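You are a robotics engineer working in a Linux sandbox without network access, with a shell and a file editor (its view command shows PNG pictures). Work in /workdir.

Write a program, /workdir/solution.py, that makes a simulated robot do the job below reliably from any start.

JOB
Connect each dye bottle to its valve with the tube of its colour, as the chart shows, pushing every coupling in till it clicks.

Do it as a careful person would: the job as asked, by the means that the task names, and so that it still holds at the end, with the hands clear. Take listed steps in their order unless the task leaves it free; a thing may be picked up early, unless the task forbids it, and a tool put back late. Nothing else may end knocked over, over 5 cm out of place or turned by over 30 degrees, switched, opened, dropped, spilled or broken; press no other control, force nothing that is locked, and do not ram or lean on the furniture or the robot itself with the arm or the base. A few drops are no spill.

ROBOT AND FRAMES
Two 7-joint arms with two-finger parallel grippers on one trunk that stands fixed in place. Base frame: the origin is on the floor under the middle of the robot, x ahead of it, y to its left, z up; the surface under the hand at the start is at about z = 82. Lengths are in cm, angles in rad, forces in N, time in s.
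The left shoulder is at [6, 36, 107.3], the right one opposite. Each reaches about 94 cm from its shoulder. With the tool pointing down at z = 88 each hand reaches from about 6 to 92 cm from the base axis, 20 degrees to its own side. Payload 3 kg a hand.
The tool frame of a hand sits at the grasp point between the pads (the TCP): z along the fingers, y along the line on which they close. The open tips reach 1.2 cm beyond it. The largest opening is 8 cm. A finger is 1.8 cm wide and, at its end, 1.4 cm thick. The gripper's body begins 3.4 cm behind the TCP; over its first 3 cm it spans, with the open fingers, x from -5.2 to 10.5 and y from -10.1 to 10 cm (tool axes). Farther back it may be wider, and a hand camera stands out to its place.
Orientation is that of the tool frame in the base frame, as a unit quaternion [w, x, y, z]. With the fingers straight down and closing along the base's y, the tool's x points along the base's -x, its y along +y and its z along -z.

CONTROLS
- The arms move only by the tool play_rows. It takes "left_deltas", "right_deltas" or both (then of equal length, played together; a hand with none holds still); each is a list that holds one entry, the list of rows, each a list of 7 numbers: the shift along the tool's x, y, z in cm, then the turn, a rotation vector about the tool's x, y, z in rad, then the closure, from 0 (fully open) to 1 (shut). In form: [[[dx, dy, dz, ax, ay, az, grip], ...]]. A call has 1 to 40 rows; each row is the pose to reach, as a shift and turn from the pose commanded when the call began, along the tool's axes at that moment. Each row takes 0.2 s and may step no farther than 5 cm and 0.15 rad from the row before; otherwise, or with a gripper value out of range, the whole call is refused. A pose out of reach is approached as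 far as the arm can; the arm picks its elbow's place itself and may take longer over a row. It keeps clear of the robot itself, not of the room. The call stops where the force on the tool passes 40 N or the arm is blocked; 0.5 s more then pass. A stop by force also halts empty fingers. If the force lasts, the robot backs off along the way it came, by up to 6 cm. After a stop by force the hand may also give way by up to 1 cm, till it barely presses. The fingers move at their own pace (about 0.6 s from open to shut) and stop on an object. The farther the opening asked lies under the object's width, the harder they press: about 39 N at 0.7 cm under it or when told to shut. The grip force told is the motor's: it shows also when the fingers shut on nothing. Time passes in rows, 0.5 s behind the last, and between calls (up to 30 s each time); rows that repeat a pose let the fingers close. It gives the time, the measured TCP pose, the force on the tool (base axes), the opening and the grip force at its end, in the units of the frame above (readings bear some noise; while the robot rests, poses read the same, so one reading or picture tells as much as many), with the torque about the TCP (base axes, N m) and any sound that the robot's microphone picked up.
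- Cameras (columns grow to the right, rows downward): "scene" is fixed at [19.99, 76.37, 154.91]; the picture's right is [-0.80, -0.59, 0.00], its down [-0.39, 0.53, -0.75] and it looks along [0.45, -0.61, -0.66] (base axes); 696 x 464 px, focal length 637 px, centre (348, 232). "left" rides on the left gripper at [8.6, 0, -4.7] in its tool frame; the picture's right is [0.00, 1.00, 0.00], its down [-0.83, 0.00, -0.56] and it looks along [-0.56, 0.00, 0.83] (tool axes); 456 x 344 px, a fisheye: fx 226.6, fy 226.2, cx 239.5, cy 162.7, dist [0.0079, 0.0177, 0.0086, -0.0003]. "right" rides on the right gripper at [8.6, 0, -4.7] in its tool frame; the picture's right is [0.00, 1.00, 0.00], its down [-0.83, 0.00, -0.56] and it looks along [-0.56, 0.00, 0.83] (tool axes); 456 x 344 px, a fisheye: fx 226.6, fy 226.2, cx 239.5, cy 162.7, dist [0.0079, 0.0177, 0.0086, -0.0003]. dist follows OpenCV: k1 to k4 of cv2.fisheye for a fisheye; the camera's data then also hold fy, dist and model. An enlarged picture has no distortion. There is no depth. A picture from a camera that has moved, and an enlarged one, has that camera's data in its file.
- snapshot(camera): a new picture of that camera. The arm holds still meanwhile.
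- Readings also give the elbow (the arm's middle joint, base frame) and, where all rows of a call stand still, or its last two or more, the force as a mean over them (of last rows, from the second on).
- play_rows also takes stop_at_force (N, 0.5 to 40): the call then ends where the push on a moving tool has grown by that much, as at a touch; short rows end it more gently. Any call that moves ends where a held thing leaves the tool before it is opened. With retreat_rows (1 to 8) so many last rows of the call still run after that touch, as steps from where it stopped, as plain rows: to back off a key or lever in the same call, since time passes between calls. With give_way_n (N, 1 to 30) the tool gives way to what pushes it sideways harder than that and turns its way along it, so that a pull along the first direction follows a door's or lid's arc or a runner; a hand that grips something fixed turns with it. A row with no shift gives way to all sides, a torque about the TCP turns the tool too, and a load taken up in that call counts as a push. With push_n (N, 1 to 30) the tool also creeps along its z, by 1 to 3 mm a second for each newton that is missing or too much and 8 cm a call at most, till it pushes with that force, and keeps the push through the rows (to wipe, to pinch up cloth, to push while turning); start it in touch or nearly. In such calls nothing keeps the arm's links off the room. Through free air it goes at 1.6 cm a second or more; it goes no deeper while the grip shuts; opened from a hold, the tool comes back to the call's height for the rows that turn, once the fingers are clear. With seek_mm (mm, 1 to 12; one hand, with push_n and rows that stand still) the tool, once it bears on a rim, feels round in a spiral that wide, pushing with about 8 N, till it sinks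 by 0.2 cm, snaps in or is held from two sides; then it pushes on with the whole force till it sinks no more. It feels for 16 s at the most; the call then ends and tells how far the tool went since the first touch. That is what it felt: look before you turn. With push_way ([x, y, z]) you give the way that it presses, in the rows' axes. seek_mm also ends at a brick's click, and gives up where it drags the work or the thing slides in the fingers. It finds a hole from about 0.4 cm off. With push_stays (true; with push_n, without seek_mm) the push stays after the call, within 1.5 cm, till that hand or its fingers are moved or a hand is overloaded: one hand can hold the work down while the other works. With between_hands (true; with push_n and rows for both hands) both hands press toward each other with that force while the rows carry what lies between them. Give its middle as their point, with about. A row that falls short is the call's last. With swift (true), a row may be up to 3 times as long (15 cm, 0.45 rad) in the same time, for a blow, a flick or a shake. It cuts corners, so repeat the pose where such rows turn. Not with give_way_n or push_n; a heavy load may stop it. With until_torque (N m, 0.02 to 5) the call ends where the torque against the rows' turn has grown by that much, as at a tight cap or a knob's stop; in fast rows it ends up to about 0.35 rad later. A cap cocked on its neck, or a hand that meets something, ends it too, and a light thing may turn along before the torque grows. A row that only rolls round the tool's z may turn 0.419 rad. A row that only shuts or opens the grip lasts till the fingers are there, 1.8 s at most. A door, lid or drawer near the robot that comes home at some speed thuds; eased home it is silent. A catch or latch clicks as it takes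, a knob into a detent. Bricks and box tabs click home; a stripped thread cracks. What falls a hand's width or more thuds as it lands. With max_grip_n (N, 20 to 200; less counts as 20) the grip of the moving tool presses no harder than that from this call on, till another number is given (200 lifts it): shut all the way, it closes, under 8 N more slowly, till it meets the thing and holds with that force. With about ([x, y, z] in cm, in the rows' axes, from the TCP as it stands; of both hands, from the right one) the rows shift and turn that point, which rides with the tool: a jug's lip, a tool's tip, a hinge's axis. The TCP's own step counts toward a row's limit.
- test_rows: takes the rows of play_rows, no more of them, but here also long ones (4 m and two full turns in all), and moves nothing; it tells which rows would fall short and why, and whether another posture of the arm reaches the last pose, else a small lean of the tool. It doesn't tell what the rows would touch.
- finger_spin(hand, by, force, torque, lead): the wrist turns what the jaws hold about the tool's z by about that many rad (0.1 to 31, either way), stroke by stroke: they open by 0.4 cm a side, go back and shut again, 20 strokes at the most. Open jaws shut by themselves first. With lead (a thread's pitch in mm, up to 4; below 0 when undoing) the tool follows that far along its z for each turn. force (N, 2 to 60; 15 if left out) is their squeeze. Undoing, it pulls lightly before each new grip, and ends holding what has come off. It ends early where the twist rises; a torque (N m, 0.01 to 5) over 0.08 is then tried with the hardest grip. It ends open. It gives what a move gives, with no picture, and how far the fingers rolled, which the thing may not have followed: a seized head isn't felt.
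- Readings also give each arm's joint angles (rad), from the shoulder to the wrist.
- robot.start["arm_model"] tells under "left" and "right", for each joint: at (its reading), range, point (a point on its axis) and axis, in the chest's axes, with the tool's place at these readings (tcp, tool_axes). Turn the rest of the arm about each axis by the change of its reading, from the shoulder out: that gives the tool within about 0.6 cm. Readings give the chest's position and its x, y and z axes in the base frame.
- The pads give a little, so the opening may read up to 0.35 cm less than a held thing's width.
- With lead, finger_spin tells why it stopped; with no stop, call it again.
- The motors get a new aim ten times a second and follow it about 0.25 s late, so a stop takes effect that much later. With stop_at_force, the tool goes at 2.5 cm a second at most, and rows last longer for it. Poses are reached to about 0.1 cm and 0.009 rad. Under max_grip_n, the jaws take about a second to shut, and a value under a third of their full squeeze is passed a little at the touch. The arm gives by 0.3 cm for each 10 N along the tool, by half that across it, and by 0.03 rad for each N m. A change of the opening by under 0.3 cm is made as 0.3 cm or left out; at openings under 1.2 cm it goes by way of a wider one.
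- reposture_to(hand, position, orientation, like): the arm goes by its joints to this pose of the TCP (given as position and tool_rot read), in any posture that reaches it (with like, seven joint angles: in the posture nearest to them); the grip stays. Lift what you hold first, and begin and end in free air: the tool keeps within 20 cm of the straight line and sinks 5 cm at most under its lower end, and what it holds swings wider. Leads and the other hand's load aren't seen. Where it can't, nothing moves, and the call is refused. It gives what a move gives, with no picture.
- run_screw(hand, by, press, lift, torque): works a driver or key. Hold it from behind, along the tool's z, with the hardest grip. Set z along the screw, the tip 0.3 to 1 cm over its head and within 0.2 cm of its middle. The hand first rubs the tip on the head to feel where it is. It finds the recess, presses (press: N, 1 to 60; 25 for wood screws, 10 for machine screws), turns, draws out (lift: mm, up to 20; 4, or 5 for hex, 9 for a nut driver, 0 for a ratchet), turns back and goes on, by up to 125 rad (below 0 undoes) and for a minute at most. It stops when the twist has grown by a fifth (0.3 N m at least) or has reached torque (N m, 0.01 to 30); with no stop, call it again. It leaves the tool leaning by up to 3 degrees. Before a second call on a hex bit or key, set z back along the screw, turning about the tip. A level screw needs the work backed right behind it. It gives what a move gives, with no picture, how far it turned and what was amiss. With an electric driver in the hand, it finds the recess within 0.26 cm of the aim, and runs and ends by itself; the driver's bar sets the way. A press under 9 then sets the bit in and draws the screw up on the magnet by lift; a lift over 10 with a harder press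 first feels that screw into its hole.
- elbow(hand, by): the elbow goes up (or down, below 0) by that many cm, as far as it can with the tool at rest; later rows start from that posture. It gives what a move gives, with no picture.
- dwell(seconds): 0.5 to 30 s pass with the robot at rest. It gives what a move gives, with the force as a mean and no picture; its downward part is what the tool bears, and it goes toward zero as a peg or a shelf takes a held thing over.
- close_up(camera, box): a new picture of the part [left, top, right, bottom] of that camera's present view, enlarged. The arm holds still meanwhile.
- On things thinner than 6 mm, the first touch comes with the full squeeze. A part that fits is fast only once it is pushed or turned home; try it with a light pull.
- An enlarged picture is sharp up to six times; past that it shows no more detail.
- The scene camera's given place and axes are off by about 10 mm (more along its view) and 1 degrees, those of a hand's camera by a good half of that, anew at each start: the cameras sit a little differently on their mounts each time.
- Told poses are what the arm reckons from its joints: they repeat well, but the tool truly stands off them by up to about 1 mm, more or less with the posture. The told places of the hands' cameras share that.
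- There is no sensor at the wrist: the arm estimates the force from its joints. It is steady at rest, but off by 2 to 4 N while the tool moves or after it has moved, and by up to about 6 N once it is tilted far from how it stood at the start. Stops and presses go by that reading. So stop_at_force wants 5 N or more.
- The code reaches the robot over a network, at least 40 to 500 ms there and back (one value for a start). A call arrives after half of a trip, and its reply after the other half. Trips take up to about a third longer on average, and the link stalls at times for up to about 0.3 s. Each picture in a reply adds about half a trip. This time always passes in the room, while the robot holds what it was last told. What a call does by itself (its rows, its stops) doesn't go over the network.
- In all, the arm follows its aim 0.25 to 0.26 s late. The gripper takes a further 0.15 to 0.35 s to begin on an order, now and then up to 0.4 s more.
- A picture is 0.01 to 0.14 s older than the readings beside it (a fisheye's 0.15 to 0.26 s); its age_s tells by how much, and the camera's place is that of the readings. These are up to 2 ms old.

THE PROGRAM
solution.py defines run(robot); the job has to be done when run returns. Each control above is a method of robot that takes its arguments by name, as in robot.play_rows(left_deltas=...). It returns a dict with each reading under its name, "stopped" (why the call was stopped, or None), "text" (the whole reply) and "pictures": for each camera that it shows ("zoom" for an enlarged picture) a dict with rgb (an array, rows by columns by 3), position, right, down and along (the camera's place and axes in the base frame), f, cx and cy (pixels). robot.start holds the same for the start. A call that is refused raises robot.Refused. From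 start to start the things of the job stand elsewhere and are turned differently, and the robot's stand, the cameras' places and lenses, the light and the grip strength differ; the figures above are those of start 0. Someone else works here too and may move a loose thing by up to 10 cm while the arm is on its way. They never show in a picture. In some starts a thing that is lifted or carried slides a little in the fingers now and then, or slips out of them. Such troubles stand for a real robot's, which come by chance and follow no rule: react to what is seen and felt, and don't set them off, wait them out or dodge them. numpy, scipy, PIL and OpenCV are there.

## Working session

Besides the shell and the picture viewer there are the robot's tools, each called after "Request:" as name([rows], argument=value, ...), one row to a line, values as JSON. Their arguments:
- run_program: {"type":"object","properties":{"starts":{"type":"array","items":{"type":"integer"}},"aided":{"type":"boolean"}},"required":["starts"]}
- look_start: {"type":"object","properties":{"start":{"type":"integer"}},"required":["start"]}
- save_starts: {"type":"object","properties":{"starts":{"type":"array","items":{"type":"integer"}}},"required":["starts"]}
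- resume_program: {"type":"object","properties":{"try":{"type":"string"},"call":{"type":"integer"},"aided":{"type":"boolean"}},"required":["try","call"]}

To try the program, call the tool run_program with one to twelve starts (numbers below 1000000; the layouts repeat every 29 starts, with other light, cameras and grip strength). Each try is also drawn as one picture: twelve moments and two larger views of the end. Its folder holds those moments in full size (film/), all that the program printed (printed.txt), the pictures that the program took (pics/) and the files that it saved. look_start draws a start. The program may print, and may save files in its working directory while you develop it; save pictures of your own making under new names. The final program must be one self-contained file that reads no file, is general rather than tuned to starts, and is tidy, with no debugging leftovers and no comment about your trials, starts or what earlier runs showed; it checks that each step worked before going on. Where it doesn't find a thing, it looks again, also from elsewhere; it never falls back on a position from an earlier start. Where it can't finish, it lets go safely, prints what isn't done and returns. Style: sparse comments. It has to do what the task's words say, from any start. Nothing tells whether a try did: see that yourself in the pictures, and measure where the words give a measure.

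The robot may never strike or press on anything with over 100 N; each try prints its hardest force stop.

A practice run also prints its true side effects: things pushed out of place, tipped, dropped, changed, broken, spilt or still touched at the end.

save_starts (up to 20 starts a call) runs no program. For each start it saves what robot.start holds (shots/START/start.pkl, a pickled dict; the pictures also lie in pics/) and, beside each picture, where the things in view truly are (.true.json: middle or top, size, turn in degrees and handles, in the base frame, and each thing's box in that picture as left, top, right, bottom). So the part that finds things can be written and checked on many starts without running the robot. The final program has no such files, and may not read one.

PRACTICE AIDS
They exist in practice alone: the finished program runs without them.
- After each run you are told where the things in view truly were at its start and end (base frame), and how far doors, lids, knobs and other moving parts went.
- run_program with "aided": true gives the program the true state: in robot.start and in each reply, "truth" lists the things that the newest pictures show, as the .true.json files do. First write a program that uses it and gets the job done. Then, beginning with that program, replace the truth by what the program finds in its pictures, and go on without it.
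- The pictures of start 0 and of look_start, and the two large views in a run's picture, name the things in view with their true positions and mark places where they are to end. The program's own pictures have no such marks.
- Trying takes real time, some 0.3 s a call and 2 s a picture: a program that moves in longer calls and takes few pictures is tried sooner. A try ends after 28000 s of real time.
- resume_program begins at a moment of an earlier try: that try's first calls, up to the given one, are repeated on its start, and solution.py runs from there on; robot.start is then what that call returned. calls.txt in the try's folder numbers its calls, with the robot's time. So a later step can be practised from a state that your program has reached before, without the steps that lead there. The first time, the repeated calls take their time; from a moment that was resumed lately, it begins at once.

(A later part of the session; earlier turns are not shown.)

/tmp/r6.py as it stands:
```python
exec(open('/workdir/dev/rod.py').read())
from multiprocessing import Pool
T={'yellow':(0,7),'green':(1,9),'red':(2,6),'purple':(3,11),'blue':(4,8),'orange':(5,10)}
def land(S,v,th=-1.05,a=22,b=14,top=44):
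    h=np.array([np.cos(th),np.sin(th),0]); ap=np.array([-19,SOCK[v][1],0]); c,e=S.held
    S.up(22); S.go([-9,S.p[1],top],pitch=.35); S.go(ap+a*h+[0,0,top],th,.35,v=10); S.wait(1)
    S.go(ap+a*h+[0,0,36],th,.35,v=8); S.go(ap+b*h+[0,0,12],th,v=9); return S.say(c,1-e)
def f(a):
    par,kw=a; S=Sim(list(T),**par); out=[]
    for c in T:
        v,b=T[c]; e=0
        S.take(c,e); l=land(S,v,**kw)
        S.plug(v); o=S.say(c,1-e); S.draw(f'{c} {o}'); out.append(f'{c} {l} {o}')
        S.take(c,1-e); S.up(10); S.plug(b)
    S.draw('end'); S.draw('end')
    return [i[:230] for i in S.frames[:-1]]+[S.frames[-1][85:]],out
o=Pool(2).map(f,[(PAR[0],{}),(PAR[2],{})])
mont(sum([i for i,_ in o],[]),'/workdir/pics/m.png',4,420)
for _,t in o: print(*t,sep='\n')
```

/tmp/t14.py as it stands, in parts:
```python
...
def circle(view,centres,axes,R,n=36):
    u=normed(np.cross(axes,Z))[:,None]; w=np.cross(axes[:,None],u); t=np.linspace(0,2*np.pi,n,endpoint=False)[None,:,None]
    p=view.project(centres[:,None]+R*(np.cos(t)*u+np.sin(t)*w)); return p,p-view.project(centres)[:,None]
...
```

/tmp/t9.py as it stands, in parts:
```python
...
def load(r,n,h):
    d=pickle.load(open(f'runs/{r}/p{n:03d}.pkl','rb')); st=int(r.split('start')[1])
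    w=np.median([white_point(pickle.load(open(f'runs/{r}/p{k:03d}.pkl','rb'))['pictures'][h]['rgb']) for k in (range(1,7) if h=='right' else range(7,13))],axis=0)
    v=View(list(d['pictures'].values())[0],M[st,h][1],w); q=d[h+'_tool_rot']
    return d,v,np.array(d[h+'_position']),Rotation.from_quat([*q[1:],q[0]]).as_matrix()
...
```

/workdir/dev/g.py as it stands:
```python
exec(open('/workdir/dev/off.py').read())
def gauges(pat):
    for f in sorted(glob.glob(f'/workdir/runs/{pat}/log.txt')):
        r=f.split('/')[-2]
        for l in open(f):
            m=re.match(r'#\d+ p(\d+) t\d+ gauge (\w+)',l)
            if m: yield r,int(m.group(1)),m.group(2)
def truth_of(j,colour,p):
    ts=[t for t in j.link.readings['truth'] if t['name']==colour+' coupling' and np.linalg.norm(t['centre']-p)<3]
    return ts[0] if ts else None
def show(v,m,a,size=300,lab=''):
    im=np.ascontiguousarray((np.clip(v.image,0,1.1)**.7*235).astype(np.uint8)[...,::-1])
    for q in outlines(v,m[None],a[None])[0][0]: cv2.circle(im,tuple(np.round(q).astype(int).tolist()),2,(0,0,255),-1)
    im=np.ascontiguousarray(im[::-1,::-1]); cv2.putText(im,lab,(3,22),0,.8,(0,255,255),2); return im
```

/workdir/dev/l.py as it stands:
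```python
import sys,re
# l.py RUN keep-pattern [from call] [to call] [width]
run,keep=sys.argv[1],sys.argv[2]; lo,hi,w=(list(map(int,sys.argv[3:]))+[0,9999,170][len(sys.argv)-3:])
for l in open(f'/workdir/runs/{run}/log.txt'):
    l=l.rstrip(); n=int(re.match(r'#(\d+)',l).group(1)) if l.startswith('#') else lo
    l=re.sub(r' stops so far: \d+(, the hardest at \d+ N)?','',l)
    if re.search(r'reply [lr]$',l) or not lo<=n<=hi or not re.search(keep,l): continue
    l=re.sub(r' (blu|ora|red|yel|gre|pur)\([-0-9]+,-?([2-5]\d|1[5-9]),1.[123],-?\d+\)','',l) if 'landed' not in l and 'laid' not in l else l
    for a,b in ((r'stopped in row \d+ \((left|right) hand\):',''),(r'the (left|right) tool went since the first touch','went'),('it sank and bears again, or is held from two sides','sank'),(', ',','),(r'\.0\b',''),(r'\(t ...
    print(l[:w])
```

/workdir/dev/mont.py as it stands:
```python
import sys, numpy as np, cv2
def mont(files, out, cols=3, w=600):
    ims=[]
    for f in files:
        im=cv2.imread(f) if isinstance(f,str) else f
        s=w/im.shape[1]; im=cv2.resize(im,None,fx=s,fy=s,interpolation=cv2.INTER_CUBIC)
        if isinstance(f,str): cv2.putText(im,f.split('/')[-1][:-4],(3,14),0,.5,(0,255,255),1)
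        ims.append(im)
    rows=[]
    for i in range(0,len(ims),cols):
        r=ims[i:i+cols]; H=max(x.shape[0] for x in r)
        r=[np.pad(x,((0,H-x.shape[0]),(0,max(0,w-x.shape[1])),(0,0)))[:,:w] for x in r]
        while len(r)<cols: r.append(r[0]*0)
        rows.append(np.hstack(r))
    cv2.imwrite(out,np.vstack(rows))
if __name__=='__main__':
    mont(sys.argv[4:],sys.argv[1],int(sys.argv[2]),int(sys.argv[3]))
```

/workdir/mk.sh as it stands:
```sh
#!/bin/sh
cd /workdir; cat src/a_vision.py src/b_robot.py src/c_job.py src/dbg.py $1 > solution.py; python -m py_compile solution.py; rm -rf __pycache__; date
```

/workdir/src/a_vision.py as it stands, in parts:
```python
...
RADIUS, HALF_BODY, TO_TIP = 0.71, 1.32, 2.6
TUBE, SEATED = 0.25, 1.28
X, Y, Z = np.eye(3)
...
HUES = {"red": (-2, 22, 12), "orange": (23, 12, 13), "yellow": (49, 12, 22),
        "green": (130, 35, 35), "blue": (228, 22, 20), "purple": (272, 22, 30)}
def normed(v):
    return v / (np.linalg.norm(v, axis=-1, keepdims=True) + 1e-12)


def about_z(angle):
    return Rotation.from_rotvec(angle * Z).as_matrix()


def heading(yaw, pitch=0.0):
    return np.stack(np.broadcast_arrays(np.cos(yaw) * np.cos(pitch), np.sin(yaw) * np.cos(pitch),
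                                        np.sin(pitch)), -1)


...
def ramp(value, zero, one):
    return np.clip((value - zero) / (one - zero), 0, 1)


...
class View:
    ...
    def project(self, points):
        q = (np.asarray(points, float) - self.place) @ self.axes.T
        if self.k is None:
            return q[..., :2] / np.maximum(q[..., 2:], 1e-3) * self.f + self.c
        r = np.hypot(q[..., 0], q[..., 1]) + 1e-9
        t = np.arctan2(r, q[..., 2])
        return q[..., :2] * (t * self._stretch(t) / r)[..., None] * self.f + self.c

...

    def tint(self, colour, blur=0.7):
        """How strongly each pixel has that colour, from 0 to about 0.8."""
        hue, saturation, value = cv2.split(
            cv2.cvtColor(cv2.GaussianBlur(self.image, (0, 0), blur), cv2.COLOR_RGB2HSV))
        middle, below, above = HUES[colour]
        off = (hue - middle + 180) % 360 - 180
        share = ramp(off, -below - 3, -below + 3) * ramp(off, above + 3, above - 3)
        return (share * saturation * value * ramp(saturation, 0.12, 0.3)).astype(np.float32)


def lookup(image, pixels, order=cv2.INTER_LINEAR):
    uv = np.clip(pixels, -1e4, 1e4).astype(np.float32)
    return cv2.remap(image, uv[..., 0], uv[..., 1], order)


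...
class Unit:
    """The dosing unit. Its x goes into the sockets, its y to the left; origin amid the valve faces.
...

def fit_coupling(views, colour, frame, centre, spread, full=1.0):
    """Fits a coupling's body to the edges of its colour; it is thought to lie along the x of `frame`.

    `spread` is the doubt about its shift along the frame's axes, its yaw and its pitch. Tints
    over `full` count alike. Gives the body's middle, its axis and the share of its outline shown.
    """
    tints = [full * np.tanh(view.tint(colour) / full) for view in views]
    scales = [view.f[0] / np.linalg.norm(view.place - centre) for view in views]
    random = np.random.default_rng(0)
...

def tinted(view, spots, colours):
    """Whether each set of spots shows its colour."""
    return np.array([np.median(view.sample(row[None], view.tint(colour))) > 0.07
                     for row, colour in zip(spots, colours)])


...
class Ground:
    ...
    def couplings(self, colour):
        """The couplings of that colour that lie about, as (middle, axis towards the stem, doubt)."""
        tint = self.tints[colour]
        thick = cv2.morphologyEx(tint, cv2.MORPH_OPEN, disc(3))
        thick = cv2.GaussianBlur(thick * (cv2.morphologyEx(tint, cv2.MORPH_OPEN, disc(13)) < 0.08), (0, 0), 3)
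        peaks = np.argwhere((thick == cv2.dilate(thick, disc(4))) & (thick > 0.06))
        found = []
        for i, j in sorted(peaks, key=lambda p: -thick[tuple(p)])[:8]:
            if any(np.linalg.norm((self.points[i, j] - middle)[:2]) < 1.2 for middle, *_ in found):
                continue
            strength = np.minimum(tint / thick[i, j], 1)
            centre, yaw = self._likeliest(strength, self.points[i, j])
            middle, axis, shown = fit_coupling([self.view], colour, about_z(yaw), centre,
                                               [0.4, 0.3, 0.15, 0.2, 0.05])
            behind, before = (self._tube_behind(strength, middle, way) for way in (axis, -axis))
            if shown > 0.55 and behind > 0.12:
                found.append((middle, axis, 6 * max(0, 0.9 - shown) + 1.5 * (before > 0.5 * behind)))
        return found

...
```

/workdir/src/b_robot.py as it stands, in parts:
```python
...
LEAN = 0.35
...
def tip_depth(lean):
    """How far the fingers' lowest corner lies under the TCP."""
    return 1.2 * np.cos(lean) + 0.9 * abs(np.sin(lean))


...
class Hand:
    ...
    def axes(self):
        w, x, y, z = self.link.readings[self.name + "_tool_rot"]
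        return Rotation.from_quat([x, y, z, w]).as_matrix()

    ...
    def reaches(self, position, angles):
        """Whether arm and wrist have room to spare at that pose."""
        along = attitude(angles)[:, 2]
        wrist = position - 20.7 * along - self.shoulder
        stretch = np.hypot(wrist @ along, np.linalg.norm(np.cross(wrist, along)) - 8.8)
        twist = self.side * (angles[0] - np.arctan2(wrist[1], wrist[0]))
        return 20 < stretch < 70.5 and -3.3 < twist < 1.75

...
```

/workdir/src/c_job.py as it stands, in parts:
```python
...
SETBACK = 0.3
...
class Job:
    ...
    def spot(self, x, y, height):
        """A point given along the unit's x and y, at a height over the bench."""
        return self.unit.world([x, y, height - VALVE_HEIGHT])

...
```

```bash
cd /workdir && ls runs | tail -12; python dev/l.py 020_start0 "." 0 140 200 | head -90
```

```text
016_start0
017_start0
018_start0
019_start0
019_start13
019_start2
020_start0
020_start13
020_start18
020_start2
020_start24
020_start27
#1 p0 t2 rough [59.5,1.5,84.6] .86
#29 p13 t40 scene [59.2,2.04,84.66] 82.06 82.03
#32 p14 t46 survey right [.86,-27.91,17.52] 4
#32 p14 t46 seen purple [80.1,-25.5,82.94] [.89,-.46,-.07] [20.87,-27.56,-1.72] 0 [None,5.72]
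#32 p14 t46 seen purple [78.02,-28.97,82.91] [.88,-.47,-.07] [18.79,-31.04,-1.75] 0 [None,.01]
#32 p14 t46 ADVANCE purple [3] right 3 0
#34 p15 t49 survey right [-7.06,-9.99,22.38] 5
#34 p15 t49 spot [-6,-14.5,-.9] .26
#34 p15 t49 side 1
#37 p16 t54 near purple [77.47,-28.91,83.28] [.86,-.52,-.02] .94
#40 p16 t60 touch right 0 .05 [-.54,.35,0] 2.22 False [.01,-.01,-.05]
#41 p16 t61 width 1.3
#44 p16 t69 top [-5.95,-22.56,34.48] [-6.01,-22.5,-.9]
#45 p16 t72 landed [-5.98,-22.48,9.48] blu(4,33,1.1,0) blu(4,37,1.1,0) gre(10,-45,1.1,-33) gre(12,-41,1.1,-33) ora(4,25,1.1,0) ora(4,29,1.1,0) red(14,-38,1.1,-32) red(16,-34,1.1,-32) yel(4,17,1.1,0) y
#47 p17 t75 track [.14,-.06,-.03] .29 [0,1,2,3,4,5,6,7,11] 12 4
#50 p17 t82 reply l the arm was blocked (arm near the other arm)
#50 p17 t82 hold [-.07,.01,.47] [.2,-.7,.6]
#51 p18 t82 track [0,-.01,0] .31 [0,1,2,4,5,6,7,11] 12 4
#53 p19 t84 gauge purple [55.03,-.11,92.89] [.95,0,-.31] .87 [.48,.03,-.62] [1,0,.04] 1.3
#55 p19 t87 aim [0,.31,0] purple [55.84,-.17,85.26] socket [59.35,-.13,84.63]
#56 p19 t90 reply r went: [.76,.04,.08] sank
#56 p19 t90 push False [.61,.04,.09] purple [56.9,-.13,85.36]
#60 p20 t96 track [-.01,.04,0] .31 [0,1,2,4,5,6,7,11] 12 3
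#62 p21 t98 gauge purple [55.05,-.05,92.92] [.96,.01,-.28] .9 [.46,.01,-.59] [1,.01,.06] 1.3
#64 p21 t101 aim [0,.29,0] purple [55.92,-.1,85.27] socket [59.34,-.09,84.63]
#65 p21 t106 reply r went: [.98,-.01,.1] heard: snap sank
#65 p21 t106 push True [1.09,-.01,.16] purple [57.4,-.12,85.41]
#69 p21 t115 ends
#69 p21 t115 ROUND [3] [3] ['snap']
#72 p22 t119 survey right [7.95,-41.2,17.44] 0
#72 p22 t119 seen green [71.53,-39.01,82.93] [.84,-.54,0] [11.98,-41.09,-1.7] 0 [None,0] TRUE ([71.4,-39.2,83.2],-33,0)
#72 p22 t119 seen green [69.45,-42.46,82.95] [.86,-.52,0] [9.88,-44.52,-1.68] 0 [None,5.31] TRUE ([69.4,-42.6,83.2],-33,0)
#72 p22 t119 ADVANCE green [1,9] right 9 0 TRUE ([71.4,-39.2,83.2],-33,0) ([69.4,-42.6,83.2],-33,0)
#74 p23 t123 survey right [-6.87,6.37,22.25] 5
#74 p23 t123 spot [-6,6.5,-.9] .21
#74 p23 t123 side -1
#77 p24 t128 near green [71.35,-39.07,83.27] [.84,-.54,-.01] .96 TRUE ([71.4,-39.2,83.2],-33,0)
#80 p24 t134 touch right 0 .01 [-.57,.35,0] 3.02 True [.03,.05,-.03]
#81 p24 t136 width 1.29
#84 p24 t147 top [-6.05,14.51,34.5] [-5.96,14.5,-.9] gre(-5,15,36.6,1) gre(-9,14,2.4,18)
#85 p24 t151 landed [-5.92,14.57,9.48] blu(4,33,1.2,0) blu(4,37,1.2,0) gre(-2,12,.7,6) gre(-5,15,11.2,1) ora(4,25,1.2,0) ora(4,29,1.2,0) red(14,-38,1.2,-32) red(16,-34,1.2,-32) yel(4,17,1.2,0) yel(4,2
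#87 p25 t153 track [0,-.03,0] .24 [0,1,2,4,5,6,7,11] 11 4
#90 p25 t160 reply l the arm was blocked (arm near the other arm)
#90 p25 t160 hold [-.01,.06,.35] [.2,-1.4,1]
#91 p26 t160 track [.02,0,0] .25 [0,1,2,4,5,6,7,11] 11 4
#93 p27 t162 gauge green [55.09,-.03,92.75] [.96,.02,-.27] .89 [.59,.02,-.74] [1,.01,.07] 1.27 TRUE ([55.3,0,92.5],-1,15)
#95 p27 t166 aim [0,.28,0] green [63.97,-.13,91.63] socket [67.66,-.08,90.83] TRUE ([64.7,-.1,90.7],0,-1)
#96 p27 t170 reply r went: [1.05,0,.14] heard: snap sank
#96 p27 t170 push True [1.21,-.01,.22] green [65.73,-.12,91.83] TRUE ([66.4,-.1,90.8],0,2)
#100 p27 t180 ends gre(-3,10,.7,77)
#103 p28 t187 survey left [-6.82,6.61,17.49] 5
#103 p28 t187 seen green [55.96,11.42,83.08] [.23,.97,-.01] [-3.35,9.45,-1.55] 0 [3.06,3.06] TRUE ([56.1,11.7,82.7],77,0)
#103 p28 t187 seen green [51.11,-4.52,82.94] [-.77,-.64,0] [-8.27,-6.47,-1.69] .88 [None,None] TRUE ([56.1,11.7,82.7],77,0)
#103 p28 t187 ADVANCE green [1] left 1 0 TRUE ([66.4,-.1,90.8],0,1) ([56.1,11.7,82.7],77,0)
#106 p29 t190 near green [55.88,11.39,83.03] [.23,.97,-.02] 1 TRUE ([56.1,11.7,82.7],77,0)
#109 p29 t196 touch left 0 2.79 [.29,.35,0] 5.1 False [.03,-.05,-.3]
#110 p29 t198 width 1.32
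#113 p30 t201 track [-.15,.07,.03] .1 [0,1,4,5,10,11] 10 3
#116 p30 t210 hold [-.06,-.04,-.05] [1.9,-.7,20.5]
#117 p31 t210 track [.02,-.01,0] .1 [0,1,2,4,5,10,11] 10 3
#119 p32 t212 gauge green [55.71,8.44,92.78] [.93,-.01,-.36] .93 [1.28,.12,-.52] [1,-.01,-.02] 1.32 TRUE ([55.9,8.3,92.6],247,22)
#121 p32 t215 aim [.01,.37,0] green [54.85,8.17,85.21] socket [59.21,8.33,84.66] TRUE ([56.3,8.2,84.6],183,0)
#122 p32 t220 reply l went: [1.17,.06,-.01] heard: snap sank
#122 p32 t220 push True [1.57,.11,.05] green [56.89,8.31,85.21] TRUE ([58.3,8.3,84.6],181,0)
#126 p32 t229 ends
#126 p32 t229 ROUND [1,9] [1,3,9] ['snap','snap','snap']
#130 p33 t236 survey right [7.97,-63.29,17.41] 0
#130 p33 t236 seen yellow [81.14,-88.73,83.16] [.67,-.74,.01] [21.77,-90.8,-1.5] 1.57 [None,None] TRUE ([63.6,19.5,83.2],0,0)
#132 p34 t238 survey right [7.04,-44.01,17.43] 0
#132 p34 t238 seen yellow [80.41,-73.83,83.15] [.67,-.74,0] [21.06,-75.9,-1.51] 1.56 [None,4.9] TRUE ([63.6,19.5,83.2],0,0)
#134 p35 t240 survey right [1.11,-27.99,17.37] 3
#134 p35 t240 seen yellow [75.93,-61.65,83.01] [.77,-.63,-.01] [16.61,-63.71,-1.65] 1.2 [None,.23] TRUE ([63.6,19.5,83.2],0,0)
#134 p35 t240 ADVANCE yellow [0,7] right None 0 TRUE ([63.6,23.5,83.2],0,0) ([63.6,19.5,83.2],0,0)
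#136 p36 t244 survey right [-6.99,10,22.46] 5
#136 p36 t244 spot [-6,-19,-.9] .5
#139 p37 t250 near yellow [75.97,-61.64,83.07] [.69,-.72,-.02] 0 TRUE ([63.6,19.5,83.2],0,0)
#139 p37 t250 TROUBLE the yellow coupling is not as it seemed
```

```bash
cd /workdir && cat > /tmp/t20.py <<'E'
exec(open('/workdir/dev/off.py').read())
L=pickle.load(open('/tmp/layouts.pkl','rb'))
st=pickle.load(open(f'/workdir/shots/0/start.pkl','rb'))
j=Job(types.SimpleNamespace(start=st))
def short(h,x,y,z,ang):
    for d in range(40):
        if h.reaches(j.spot(x,y+h.side*d,z),(j.unit.yaw+ang[0],ang[1],0)): return d
    return 99
for s,(o,yaw,th) in L.items():
    j.unit=Unit(o,yaw)
    print(s,o[:2].round(),round(np.degrees(yaw)),'top.7',short(j.left,-8,-29.6,44,(-1.05,.7)),'top1.1',short(j.left,-8,-29.6,44,(-1.05,1.1)),'36',short(j.left,-8,-29.6,36,(-1.05,1.1)),'low',short(j.left,-12,-22.6,12,(-1.05,.35)),short(j.left,-12,-22.6,12,(-1.05,.7)),'v6',short(j.left,-2,-10.5,3.3,(0,.2)),short(j.left,-2,-10.5,3.3,(0,.4)),'gauge',short(j.left,-6.8,-8.4,11.6,(0,0)),
      '| R near', short(j.right,-8,-21,44,(-1.05,.7)), short(j.right,-12,-14,12,(-1.05,.35)), [short(j.right,-12,y,1.5,(-1.05,.35)) for y in (-9,-17,-25)])
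E
python /tmp/t20.py; grep -h "commanded" runs/0{19,20}_start*/*.txt | head -3; ls runs/020_start0 | head -8
```

```text
0 [60.  2.] 0 top.7 0 top1.1 0 36 0 low 0 0 v6 0 0 gauge 0 | R near 0 0 [3, 0, 0]
1 [60. -2.] 0 top.7 0 top1.1 0 36 0 low 0 0 v6 0 0 gauge 0 | R near 0 0 [0, 0, 0]
2 [ 66. -10.] 3 top.7 10 top1.1 4 36 1 low 0 0 v6 0 0 gauge 0 | R near 0 0 [0, 0, 0]
3 [64. -4.] 3 top.7 4 top1.1 0 36 0 low 0 0 v6 0 0 gauge 0 | R near 0 0 [0, 0, 0]
4 [ 64. -12.] 0 top.7 11 top1.1 4 36 2 low 0 0 v6 0 0 gauge 0 | R near 0 0 [0, 0, 0]
5 [50.  2.] 3 top.7 0 top1.1 0 36 0 low 0 0 v6 0 0 gauge 0 | R near 0 3 [8, 0, 0]
6 [60. -3.] 0 top.7 0 top1.1 0 36 0 low 0 0 v6 0 0 gauge 0 | R near 0 0 [0, 0, 0]
7 [ 59. -10.] 3 top.7 5 top1.1 0 36 0 low 0 0 v6 0 0 gauge 0 | R near 0 0 [0, 0, 0]
8 [ 60. -10.] 3 top.7 6 top1.1 0 36 0 low 0 0 v6 0 0 gauge 0 | R near 0 0 [0, 0, 0]
9 [60.  8.] 0 top.7 0 top1.1 0 36 0 low 0 0 v6 0 0 gauge 0 | R near 2 4 [9, 1, 0]
10 [54. -8.] 0 top.7 0 top1.1 0 36 0 low 0 0 v6 0 0 gauge 0 | R near 0 0 [0, 0, 0]
11 [50. -7.] 3 top.7 0 top1.1 0 36 0 low 0 0 v6 0 0 gauge 0 | R near 0 0 [0, 0, 0]
12 [53. -8.] 0 top.7 0 top1.1 0 36 0 low 0 0 v6 0 0 gauge 0 | R near 0 0 [0, 0, 0]
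13 [50.  6.] 0 top.7 0 top1.1 0 36 0 low 0 0 v6 0 0 gauge 0 | R near 9 11 [16, 8, 0]
14 [ 54. -14.] 3 top.7 7 top1.1 0 36 0 low 0 0 v6 0 0 gauge 0 | R near 0 0 [0, 0, 0]
15 [59. -2.] 3 top.7 0 top1.1 0 36 0 low 0 0 v6 0 0 gauge 0 | R near 0 0 [0, 0, 0]
16 [64.  2.] 0 top.7 0 top1.1 0 36 0 low 0 0 v6 0 0 gauge 0 | R near 0 0 [0, 0, 0]
17 [60.  2.] 0 top.7 0 top1.1 0 36 0 low 0 0 v6 0 0 gauge 0 | R near 0 0 [3, 0, 0]
18 [ 68. -14.] 0 top.7 16 top1.1 8 36 6 low 4 0 v6 5 2 gauge 2 | R near 0 0 [0, 0, 0]
19 [54. -4.] 3 top.7 0 top1.1 0 36 0 low 0 0 v6 0 0 gauge 0 | R near 0 0 [0, 0, 0]
20 [69. -4.] 0 top.7 6 top1.1 0 36 0 low 0 0 v6 0 0 gauge 0 | R near 0 0 [0, 0, 0]
21 [55. -2.] -3 top.7 0 top1.1 0 36 0 low 0 0 v6 0 0 gauge 0 | R near 0 3 [8, 0, 0]
22 [54. -8.] 3 top.7 2 top1.1 0 36 0 low 0 0 v6 0 0 gauge 0 | R near 0 0 [0, 0, 0]
23 [ 54. -10.] 3 top.7 3 top1.1 0 36 0 low 0 0 v6 0 0 gauge 0 | R near 0 0 [0, 0, 0]
24 [55. -8.] 3 top.7 2 top1.1 0 36 0 low 0 0 v6 0 0 gauge 0 | R near 0 0 [0, 0, 0]
25 [58. -4.] 3 top.7 0 top1.1 0 36 0 low 0 0 v6 0 0 gauge 0 | R near 0 0 [0, 0, 0]
26 [ 54. -14.] 3 top.7 7 top1.1 1 36 0 low 0 0 v6 0 0 gauge 0 | R near 0 0 [0, 0, 0]
27 [68. -2.] 0 top.7 3 top1.1 0 36 0 low 0 0 v6 0 0 gauge 0 | R near 0 0 [0, 0, 0]
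28 [54.  2.] 3 top.7 0 top1.1 0 36 0 low 0 0 v6 0 0 gauge 0 | R near 0 0 [4, 0, 0]
#37 p15 t51    reply l stopped in row 8 (left hand): the force on the tool changed by as much as was asked; the commanded pose now lies on the row's line, as far along as the tool got
#37 p15 t51 touch stopped in row 8 (left hand): the force on the tool changed by as much as was asked; the commanded pose now lies on the row's line, as far along as the tool got [0.02, 0.04, -0.07]
#50 p17 t76    reply l the left tool went since the first touch: [1.33, 0.04, 0.03] heard: snap stopped in row 3 (left hand): it sank and bears again, or is held from two sides; the commanded pose is now the measured one
calls.txt
film
film.png
log.txt
p001.pkl
p002.pkl
p003.pkl
p004.pkl
```

```bash
cd /workdir && (timeout 500 python /tmp/r6.py > /tmp/r6.out 2>&1; cp pics/m.png pics/r6.png; cat /tmp/r6.out)
```

```text
yellow (-13,-5,0.7,y-64,p-0) (-12,-5,0.7,y-69,p0)
green (-10,-8,0.7,y-48,p-0) (-10,-8,0.7,y-60,p0)
red (-10,-12,0.7,y-43,p-0) (-9,-12,0.7,y-57,p0)
purple (-11,-15,0.7,y-40,p0) (-10,-14,0.7,y-57,p0)
blue (-13,-22,0.7,y-62,p0) (-12,-22,0.7,y-68,p0)
orange (-12,-26,0.7,y-58,p0) (-12,-26,0.7,y-67,p0)
yellow (-14,-2,0.7,y-61,p-0) (-14,-2,0.7,y-67,p0)
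green (-12,-5,0.7,y-37,p-0) (-11,-6,0.7,y-61,p0)
red (-12,-9,0.7,y-31,p-0) (-11,-9,0.7,y-61,p0)
purple (-11,-15,0.7,y-40,p-0) (-11,-15,0.7,y-59,p0)
blue (-14,-19,0.7,y-61,p-0) (-14,-19,0.7,y-71,p0)
orange (-11,-26,1.4,y-55,p14) (-11,-26,0.7,y-70,p0)
```

View /workdir/pics/r6.png

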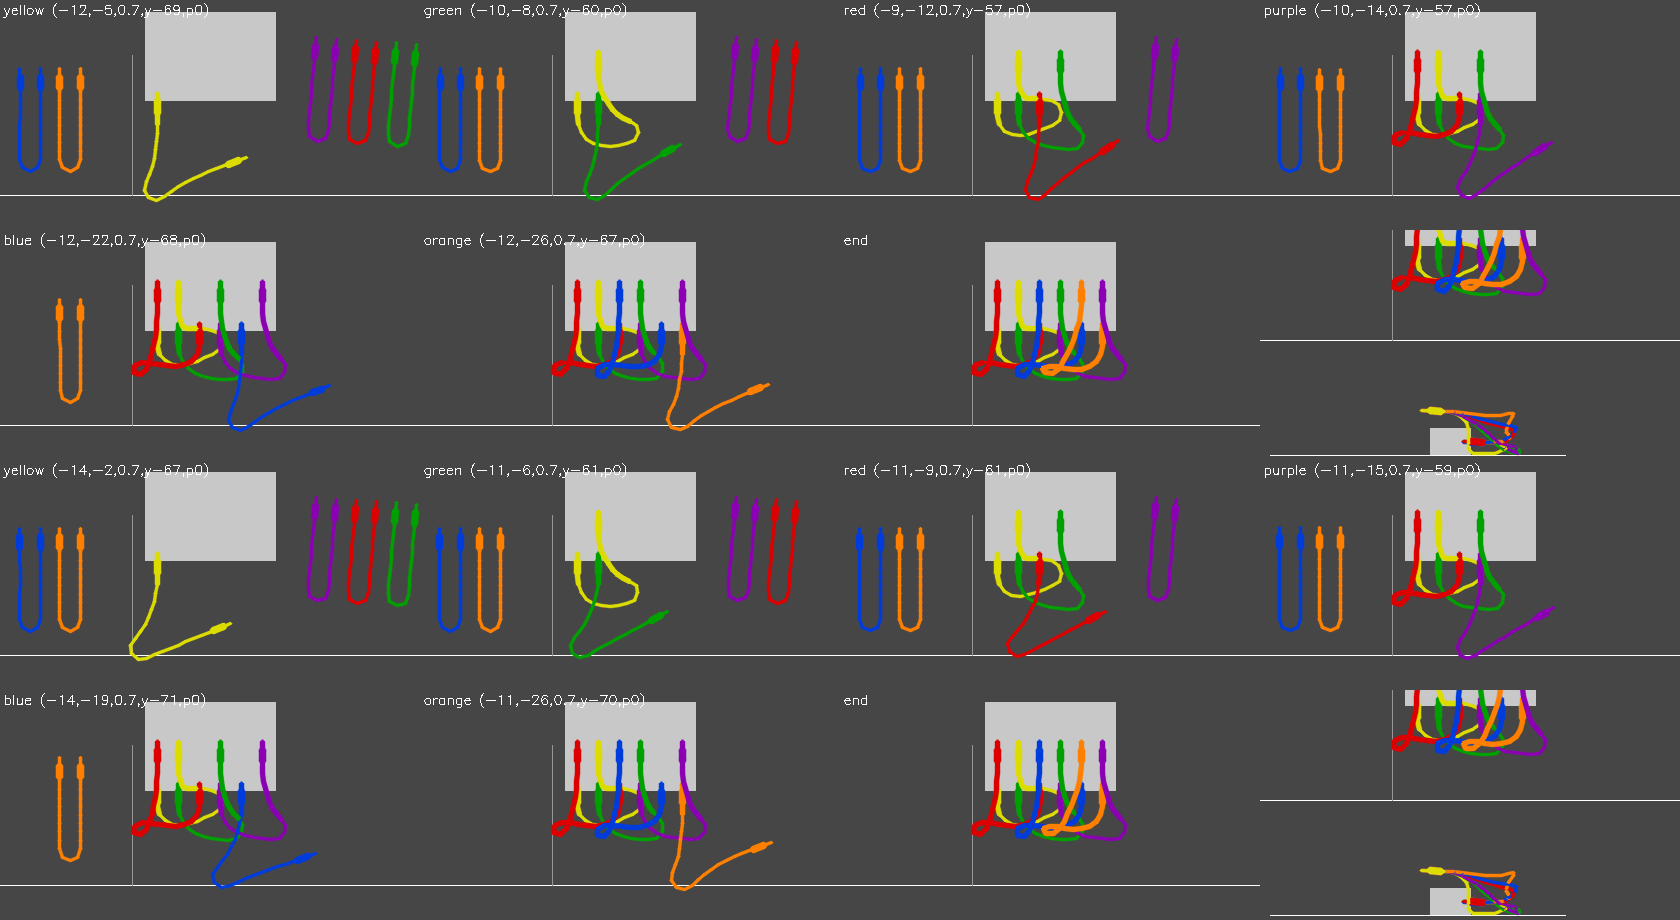

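```bash
cd /workdir && cp -r src src_020 && python - <<'E'
s=open('src/a_vision.py').read()
a=s.index('    def tint(self, colour, blur=0.7):'); b=s.index('def lookup(')
s=s[:a]+'''    def _hue_share(self, colour):
        hue, saturation, value = cv2.split(
            cv2.cvtColor(cv2.GaussianBlur(self.image, (0, 0), 0.7), cv2.COLOR_RGB2HSV))
        middle, below, above = HUES[colour]
        off = (hue - middle + 180) % 360 - 180
        return ramp(off, -below - 3, -below + 3) * ramp(off, above + 3, above - 3), saturation, value

    def tint(self, colour):
        """How strongly each pixel has that colour, from 0 to about 0.8."""
        share, saturation, value = self._hue_share(colour)
        return (share * saturation * value * ramp(saturation, 0.12, 0.3)).astype(np.float32)

    def silhouette(self, colour):
        """1 on a thing of that colour, its highlights and shade included, and 0 on a pale ground."""
        share, saturation, value = self._hue_share(colour)
        own = ramp(share * saturation, 0.05, 0.22)
        washed_out = ramp(saturation, 0.1, 0.2) * ramp(saturation, 0.5, 0.4)
        return (np.maximum(own, washed_out) * ramp(saturation * value, 0.02, 0.05)).astype(np.float32)


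'''+s[b:]
a=s.index('def fit_coupling('); b=s.index('def tinted(')
s=s[:a]+'''def ferrule_outlines(view, centres, axes):
    """As outlines, for the grey ferrule's end; the normals point inwards, as the colour lies round it."""
    ends, across = centres - TO_FERRULE * axes, normed(np.cross(axes, Z))[:, None]
    turn = np.linspace(0, 2 * np.pi, 36, endpoint=False)[:, None]
    points = view.project(ends[:, None] + FERRULE * (np.cos(turn) * across
                                                     + np.sin(turn) * np.cross(axes[:, None], across)))
    return points, view.project(ends)[:, None] - points


def fit_coupling(views, images, frame, centre, spread, starts=((0, 0, 0, 0, 0),), ferrule=False):
    """Fits a coupling to the edges in each view's image; it is thought to lie along the x of `frame`.

    `spread` is the doubt about its shift along the frame's axes, its yaw and its pitch.
    Gives the body's middle, its axis and the share of its outline that shows.
    """
    scales = [view.f[0] / np.linalg.norm(view.place - centre) for view in views]
    parts = [(outlines, 1.0)] + ferrule * [(ferrule_outlines, 0.5)]
    random = np.random.default_rng(0)

    def poses(values):
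        return centre + values[:, :3] @ frame.T, heading(values[:, 3], values[:, 4]) @ frame.T

    def steps(values, images, reach, shape):
        for view, image, scale in zip(views, images, scales):
            points, normals = shape(view, *poses(values))
            offset = normed(normals) * max(1.2, reach * scale)
            inner, outer = lookup(image, points - offset), lookup(image, points + offset)
            lengths = np.linalg.norm(normals, axis=-1)
            floor = 1.0 if ferrule else np.maximum(inner, outer) + 0.1
            yield (inner - outer) / floor, lengths / lengths.sum(1, keepdims=True)

    def misfit(values, images, reach):
        return 0.004 * np.square(values / spread).sum(1) - sum(
            share * (step * weight).sum(1) for shape, share in parts
            for step, weight in steps(values, images, reach, shape))

    def refined(mean):
        covariance = np.diag(np.square(spread))
        for reach in (0.25, 0.12, 0.06, 0.025):
            blurred = [cv2.GaussianBlur(i, (0, 0), max(0.3, 0.5 * reach * s)) for i, s in zip(images, scales)]
            covariance += np.diag(np.square(0.4 * reach * np.array(spread)))
            for _ in range(7):
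                values = random.multivariate_normal(mean, covariance, 300)
                best = values[np.argsort(misfit(values, blurred, reach))[:30]]
                covariance = (best - mean).T @ (best - mean) / len(best)
                mean = best.mean(0)
        return mean[None]

    fit = min(map(refined, np.array(starts, float)), key=lambda values: misfit(values, images, 0.05)[0])
    shown = min(((step > 0.2) * weight).sum() for step, weight in steps(fit, images, 0.07, outlines))
    middle, axis = poses(fit)
    return middle[0], axis[0], float(shown)


'''+s[b:]
s=s.replace("TUBE, SEATED = 0.25, 1.28","FERRULE, TO_FERRULE = 0.39, 1.8\nTUBE, SEATED = 0.25, 1.28")
s=s.replace("""fit_coupling([self.view], colour, about_z(yaw), centre,
                                               [0.4, 0.3, 0.15, 0.2, 0.05])""","""fit_coupling([self.view], [self.view.tint(colour)], about_z(yaw), centre,
                                               [0.4, 0.3, 0.15, 0.2, 0.05])""")
open('src/a_vision.py','w').write(s)
E
cat > /tmp/t21.py <<'E'
exec(open('/workdir/dev/g.py').read())
G=pickle.load(open('/tmp/G.pkl','rb'))
ims=[]; E=[]
for g in G:
    r,n,c,tp,v,pos,frame,t=g; rise=tip_depth(LEAN)-RADIUS+.05; mid=pos+frame@[SETBACK+rise*np.tan(LEAN),0,-rise]
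    t0=time.time()
    m,a,sh=fit_coupling([v],[v.silhouette(c)],frame,mid,[.5,.06,.25,.04,.15],[(0,0,0,0,0),(0,0,-.3,0,.15),(0,0,.5,0,-.2)],True)
    p=np.arcsin((a@frame)[2])
    print(r[9:],n,c[:3],(m-mid)@frame,round(p,2),round(sh,2),tp and round(p-tp,2), None if not t else ((m+.33*a-t['centre'])@frame).round(2), round(time.time()-t0,1))
    im=show(v,m,a); s=im.shape[0]; ims.append(np.ascontiguousarray(im[s//5:s*9//10,s//5:s*4//5]))
mont([ims[i] for i in (2,4,5,8,10,13,17,20,21,25,28,30)],'/workdir/pics/m.png',6,240)
E
python /tmp/t21.py
```

```text
0 19 pur [-0.05  0.03  0.1 ] 0.07 0.72 None None 0.4
0 21 pur [-0.03  0.    0.16] 0.11 0.72 None None 0.4
0 27 gre [0.01 0.02 0.01] 0.09 0.79 0.01 [ 0.05 -0.03  0.17] 0.4
0 32 gre [0.29 0.12 0.59] 0.11 0.66 0.15 [-0.32  0.14  0.47] 0.4
0 46 yel [-0.12  0.18  0.56] 0.18 0.7 0.16 [-0.46  0.19  0.57] 0.4
0 59 yel [-0.08  0.11  0.49] -0.26 0.83 0.02 [-0.49  0.18  0.21] 0.4
0 61 yel [0.1  0.09 0.43] -0.25 0.59 0.0 [-0.31  0.08  0.2 ] 0.4
0 63 yel [0.19 0.09 0.35] -0.26 0.67 -0.04 [-0.17  0.17  0.12] 0.4
0 68 yel [0.1  0.13 0.44] -0.26 0.83 -0.01 [-0.38  0.15  0.17] 0.4
0 70 yel [0.24 0.09 0.39] -0.26 0.84 -0.01 [-0.29  0.08  0.17] 0.4
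13 19 pur [1.26 0.02 0.03] 0.06 0.83 None None 0.4
18 19 pur [-0.23  0.07 -0.05] 0.05 0.87 None None 0.4
18 25 gre [-0.21  0.09 -0.  ] 0.08 0.93 0.01 [-0.23  0.11  0.02] 0.4
2 20 pur [-0.15  0.18  0.2 ] 0.06 0.88 None None 0.4
2 22 pur [-0.18  0.18  0.23] 0.06 0.72 None None 0.4
2 31 pur [-0.06  0.18  0.26] -0.02 0.89 None None 0.4
2 33 pur [-0.08  0.19  0.3 ] 0.0 0.92 None None 0.4
2 35 pur [-0.04  0.17  0.3 ] 0.05 0.88 None None 0.4
2 41 pur [-0.38  0.18  0.24] 0.04 0.89 None None 0.4
2 47 pur [-0.53  0.22  0.29] -0.06 0.94 None None 0.4
2 53 gre [ 0.    0.16 -0.19] 0.2 0.82 0.02 [0.09 0.2  0.13] 0.4
2 55 gre [ 0.02  0.18 -0.17] 0.28 0.77 0.02 [0.16 0.18 0.11] 0.4
2 65 gre [-0.26  0.16  0.07] 0.1 0.79 0.01 [-0.03  0.13  0.1 ] 0.4
2 67 gre [-0.23  0.2   0.07] 0.09 0.8 0.0 [-0.06  0.26  0.17] 0.4
2 69 gre [-0.24  0.18  0.05] 0.09 0.83 0.0 [-0.09  0.17  0.14] 0.4
2 76 gre [-0.89  0.2   0.17] -0.01 0.91 -0.01 [-0.06  0.24  0.16] 0.4
2 78 gre [-0.81  0.22  0.13] 0.04 0.92 0.01 [0.04 0.26 0.11] 0.4
2 80 gre [-0.84  0.22  0.11] 0.04 0.84 0.0 [0.01 0.24 0.13] 0.4
24 19 pur [ 0.84 -0.12 -0.01] 0.01 0.91 None None 0.4
24 25 gre [-0.25 -0.13 -0.16] 0.05 0.84 -0.0 [ 0.05 -0.32 -0.2 ] 0.4
24 27 gre [-0.59 -0.11 -0.35] -0.03 0.94 0.0 [ 0.11 -0.29 -0.16] 0.4
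```

```bash
cd /workdir && cat > /tmp/t22.py <<'E'
exec(open('/workdir/dev/g.py').read())
G=pickle.load(open('/tmp/G.pkl','rb'))
ims=[]
for i in (0,3,4,5,20):
    r,n,c,tp,v,pos,frame,t=G[i]; rise=tip_depth(LEAN)-RADIUS+.05; mid=pos+frame@[SETBACK+rise*np.tan(LEAN),0,-rise]
    m,a,sh=fit_coupling([v],[v.silhouette(c)],frame,mid,[.5,.06,.25,.04,.15],[(0,0,0,0,0),(0,0,-.3,0,.15),(0,0,.5,0,-.2)],True)
    im=show(v,m,a); s=im.shape[0]
    for q in ferrule_outlines(v,m[None],a[None])[0][0]: cv2.circle(im,(im.shape[1]-1-int(q[0]),s-1-int(q[1])),2,(255,0,0),-1)
    ims.append(np.ascontiguousarray(im[s//8:s*9//10,s//5:s*4//5]))
    ims.append(np.ascontiguousarray(np.dstack([(v.silhouette(c)*255).astype(np.uint8)]*3)[::-1,::-1][s//8:s*9//10,s//5:s*4//5]))
mont(ims[::2]+ims[1::2],'/workdir/pics/m.png',5,280)
E
python /tmp/t22.py
```

```text
(no output)
```

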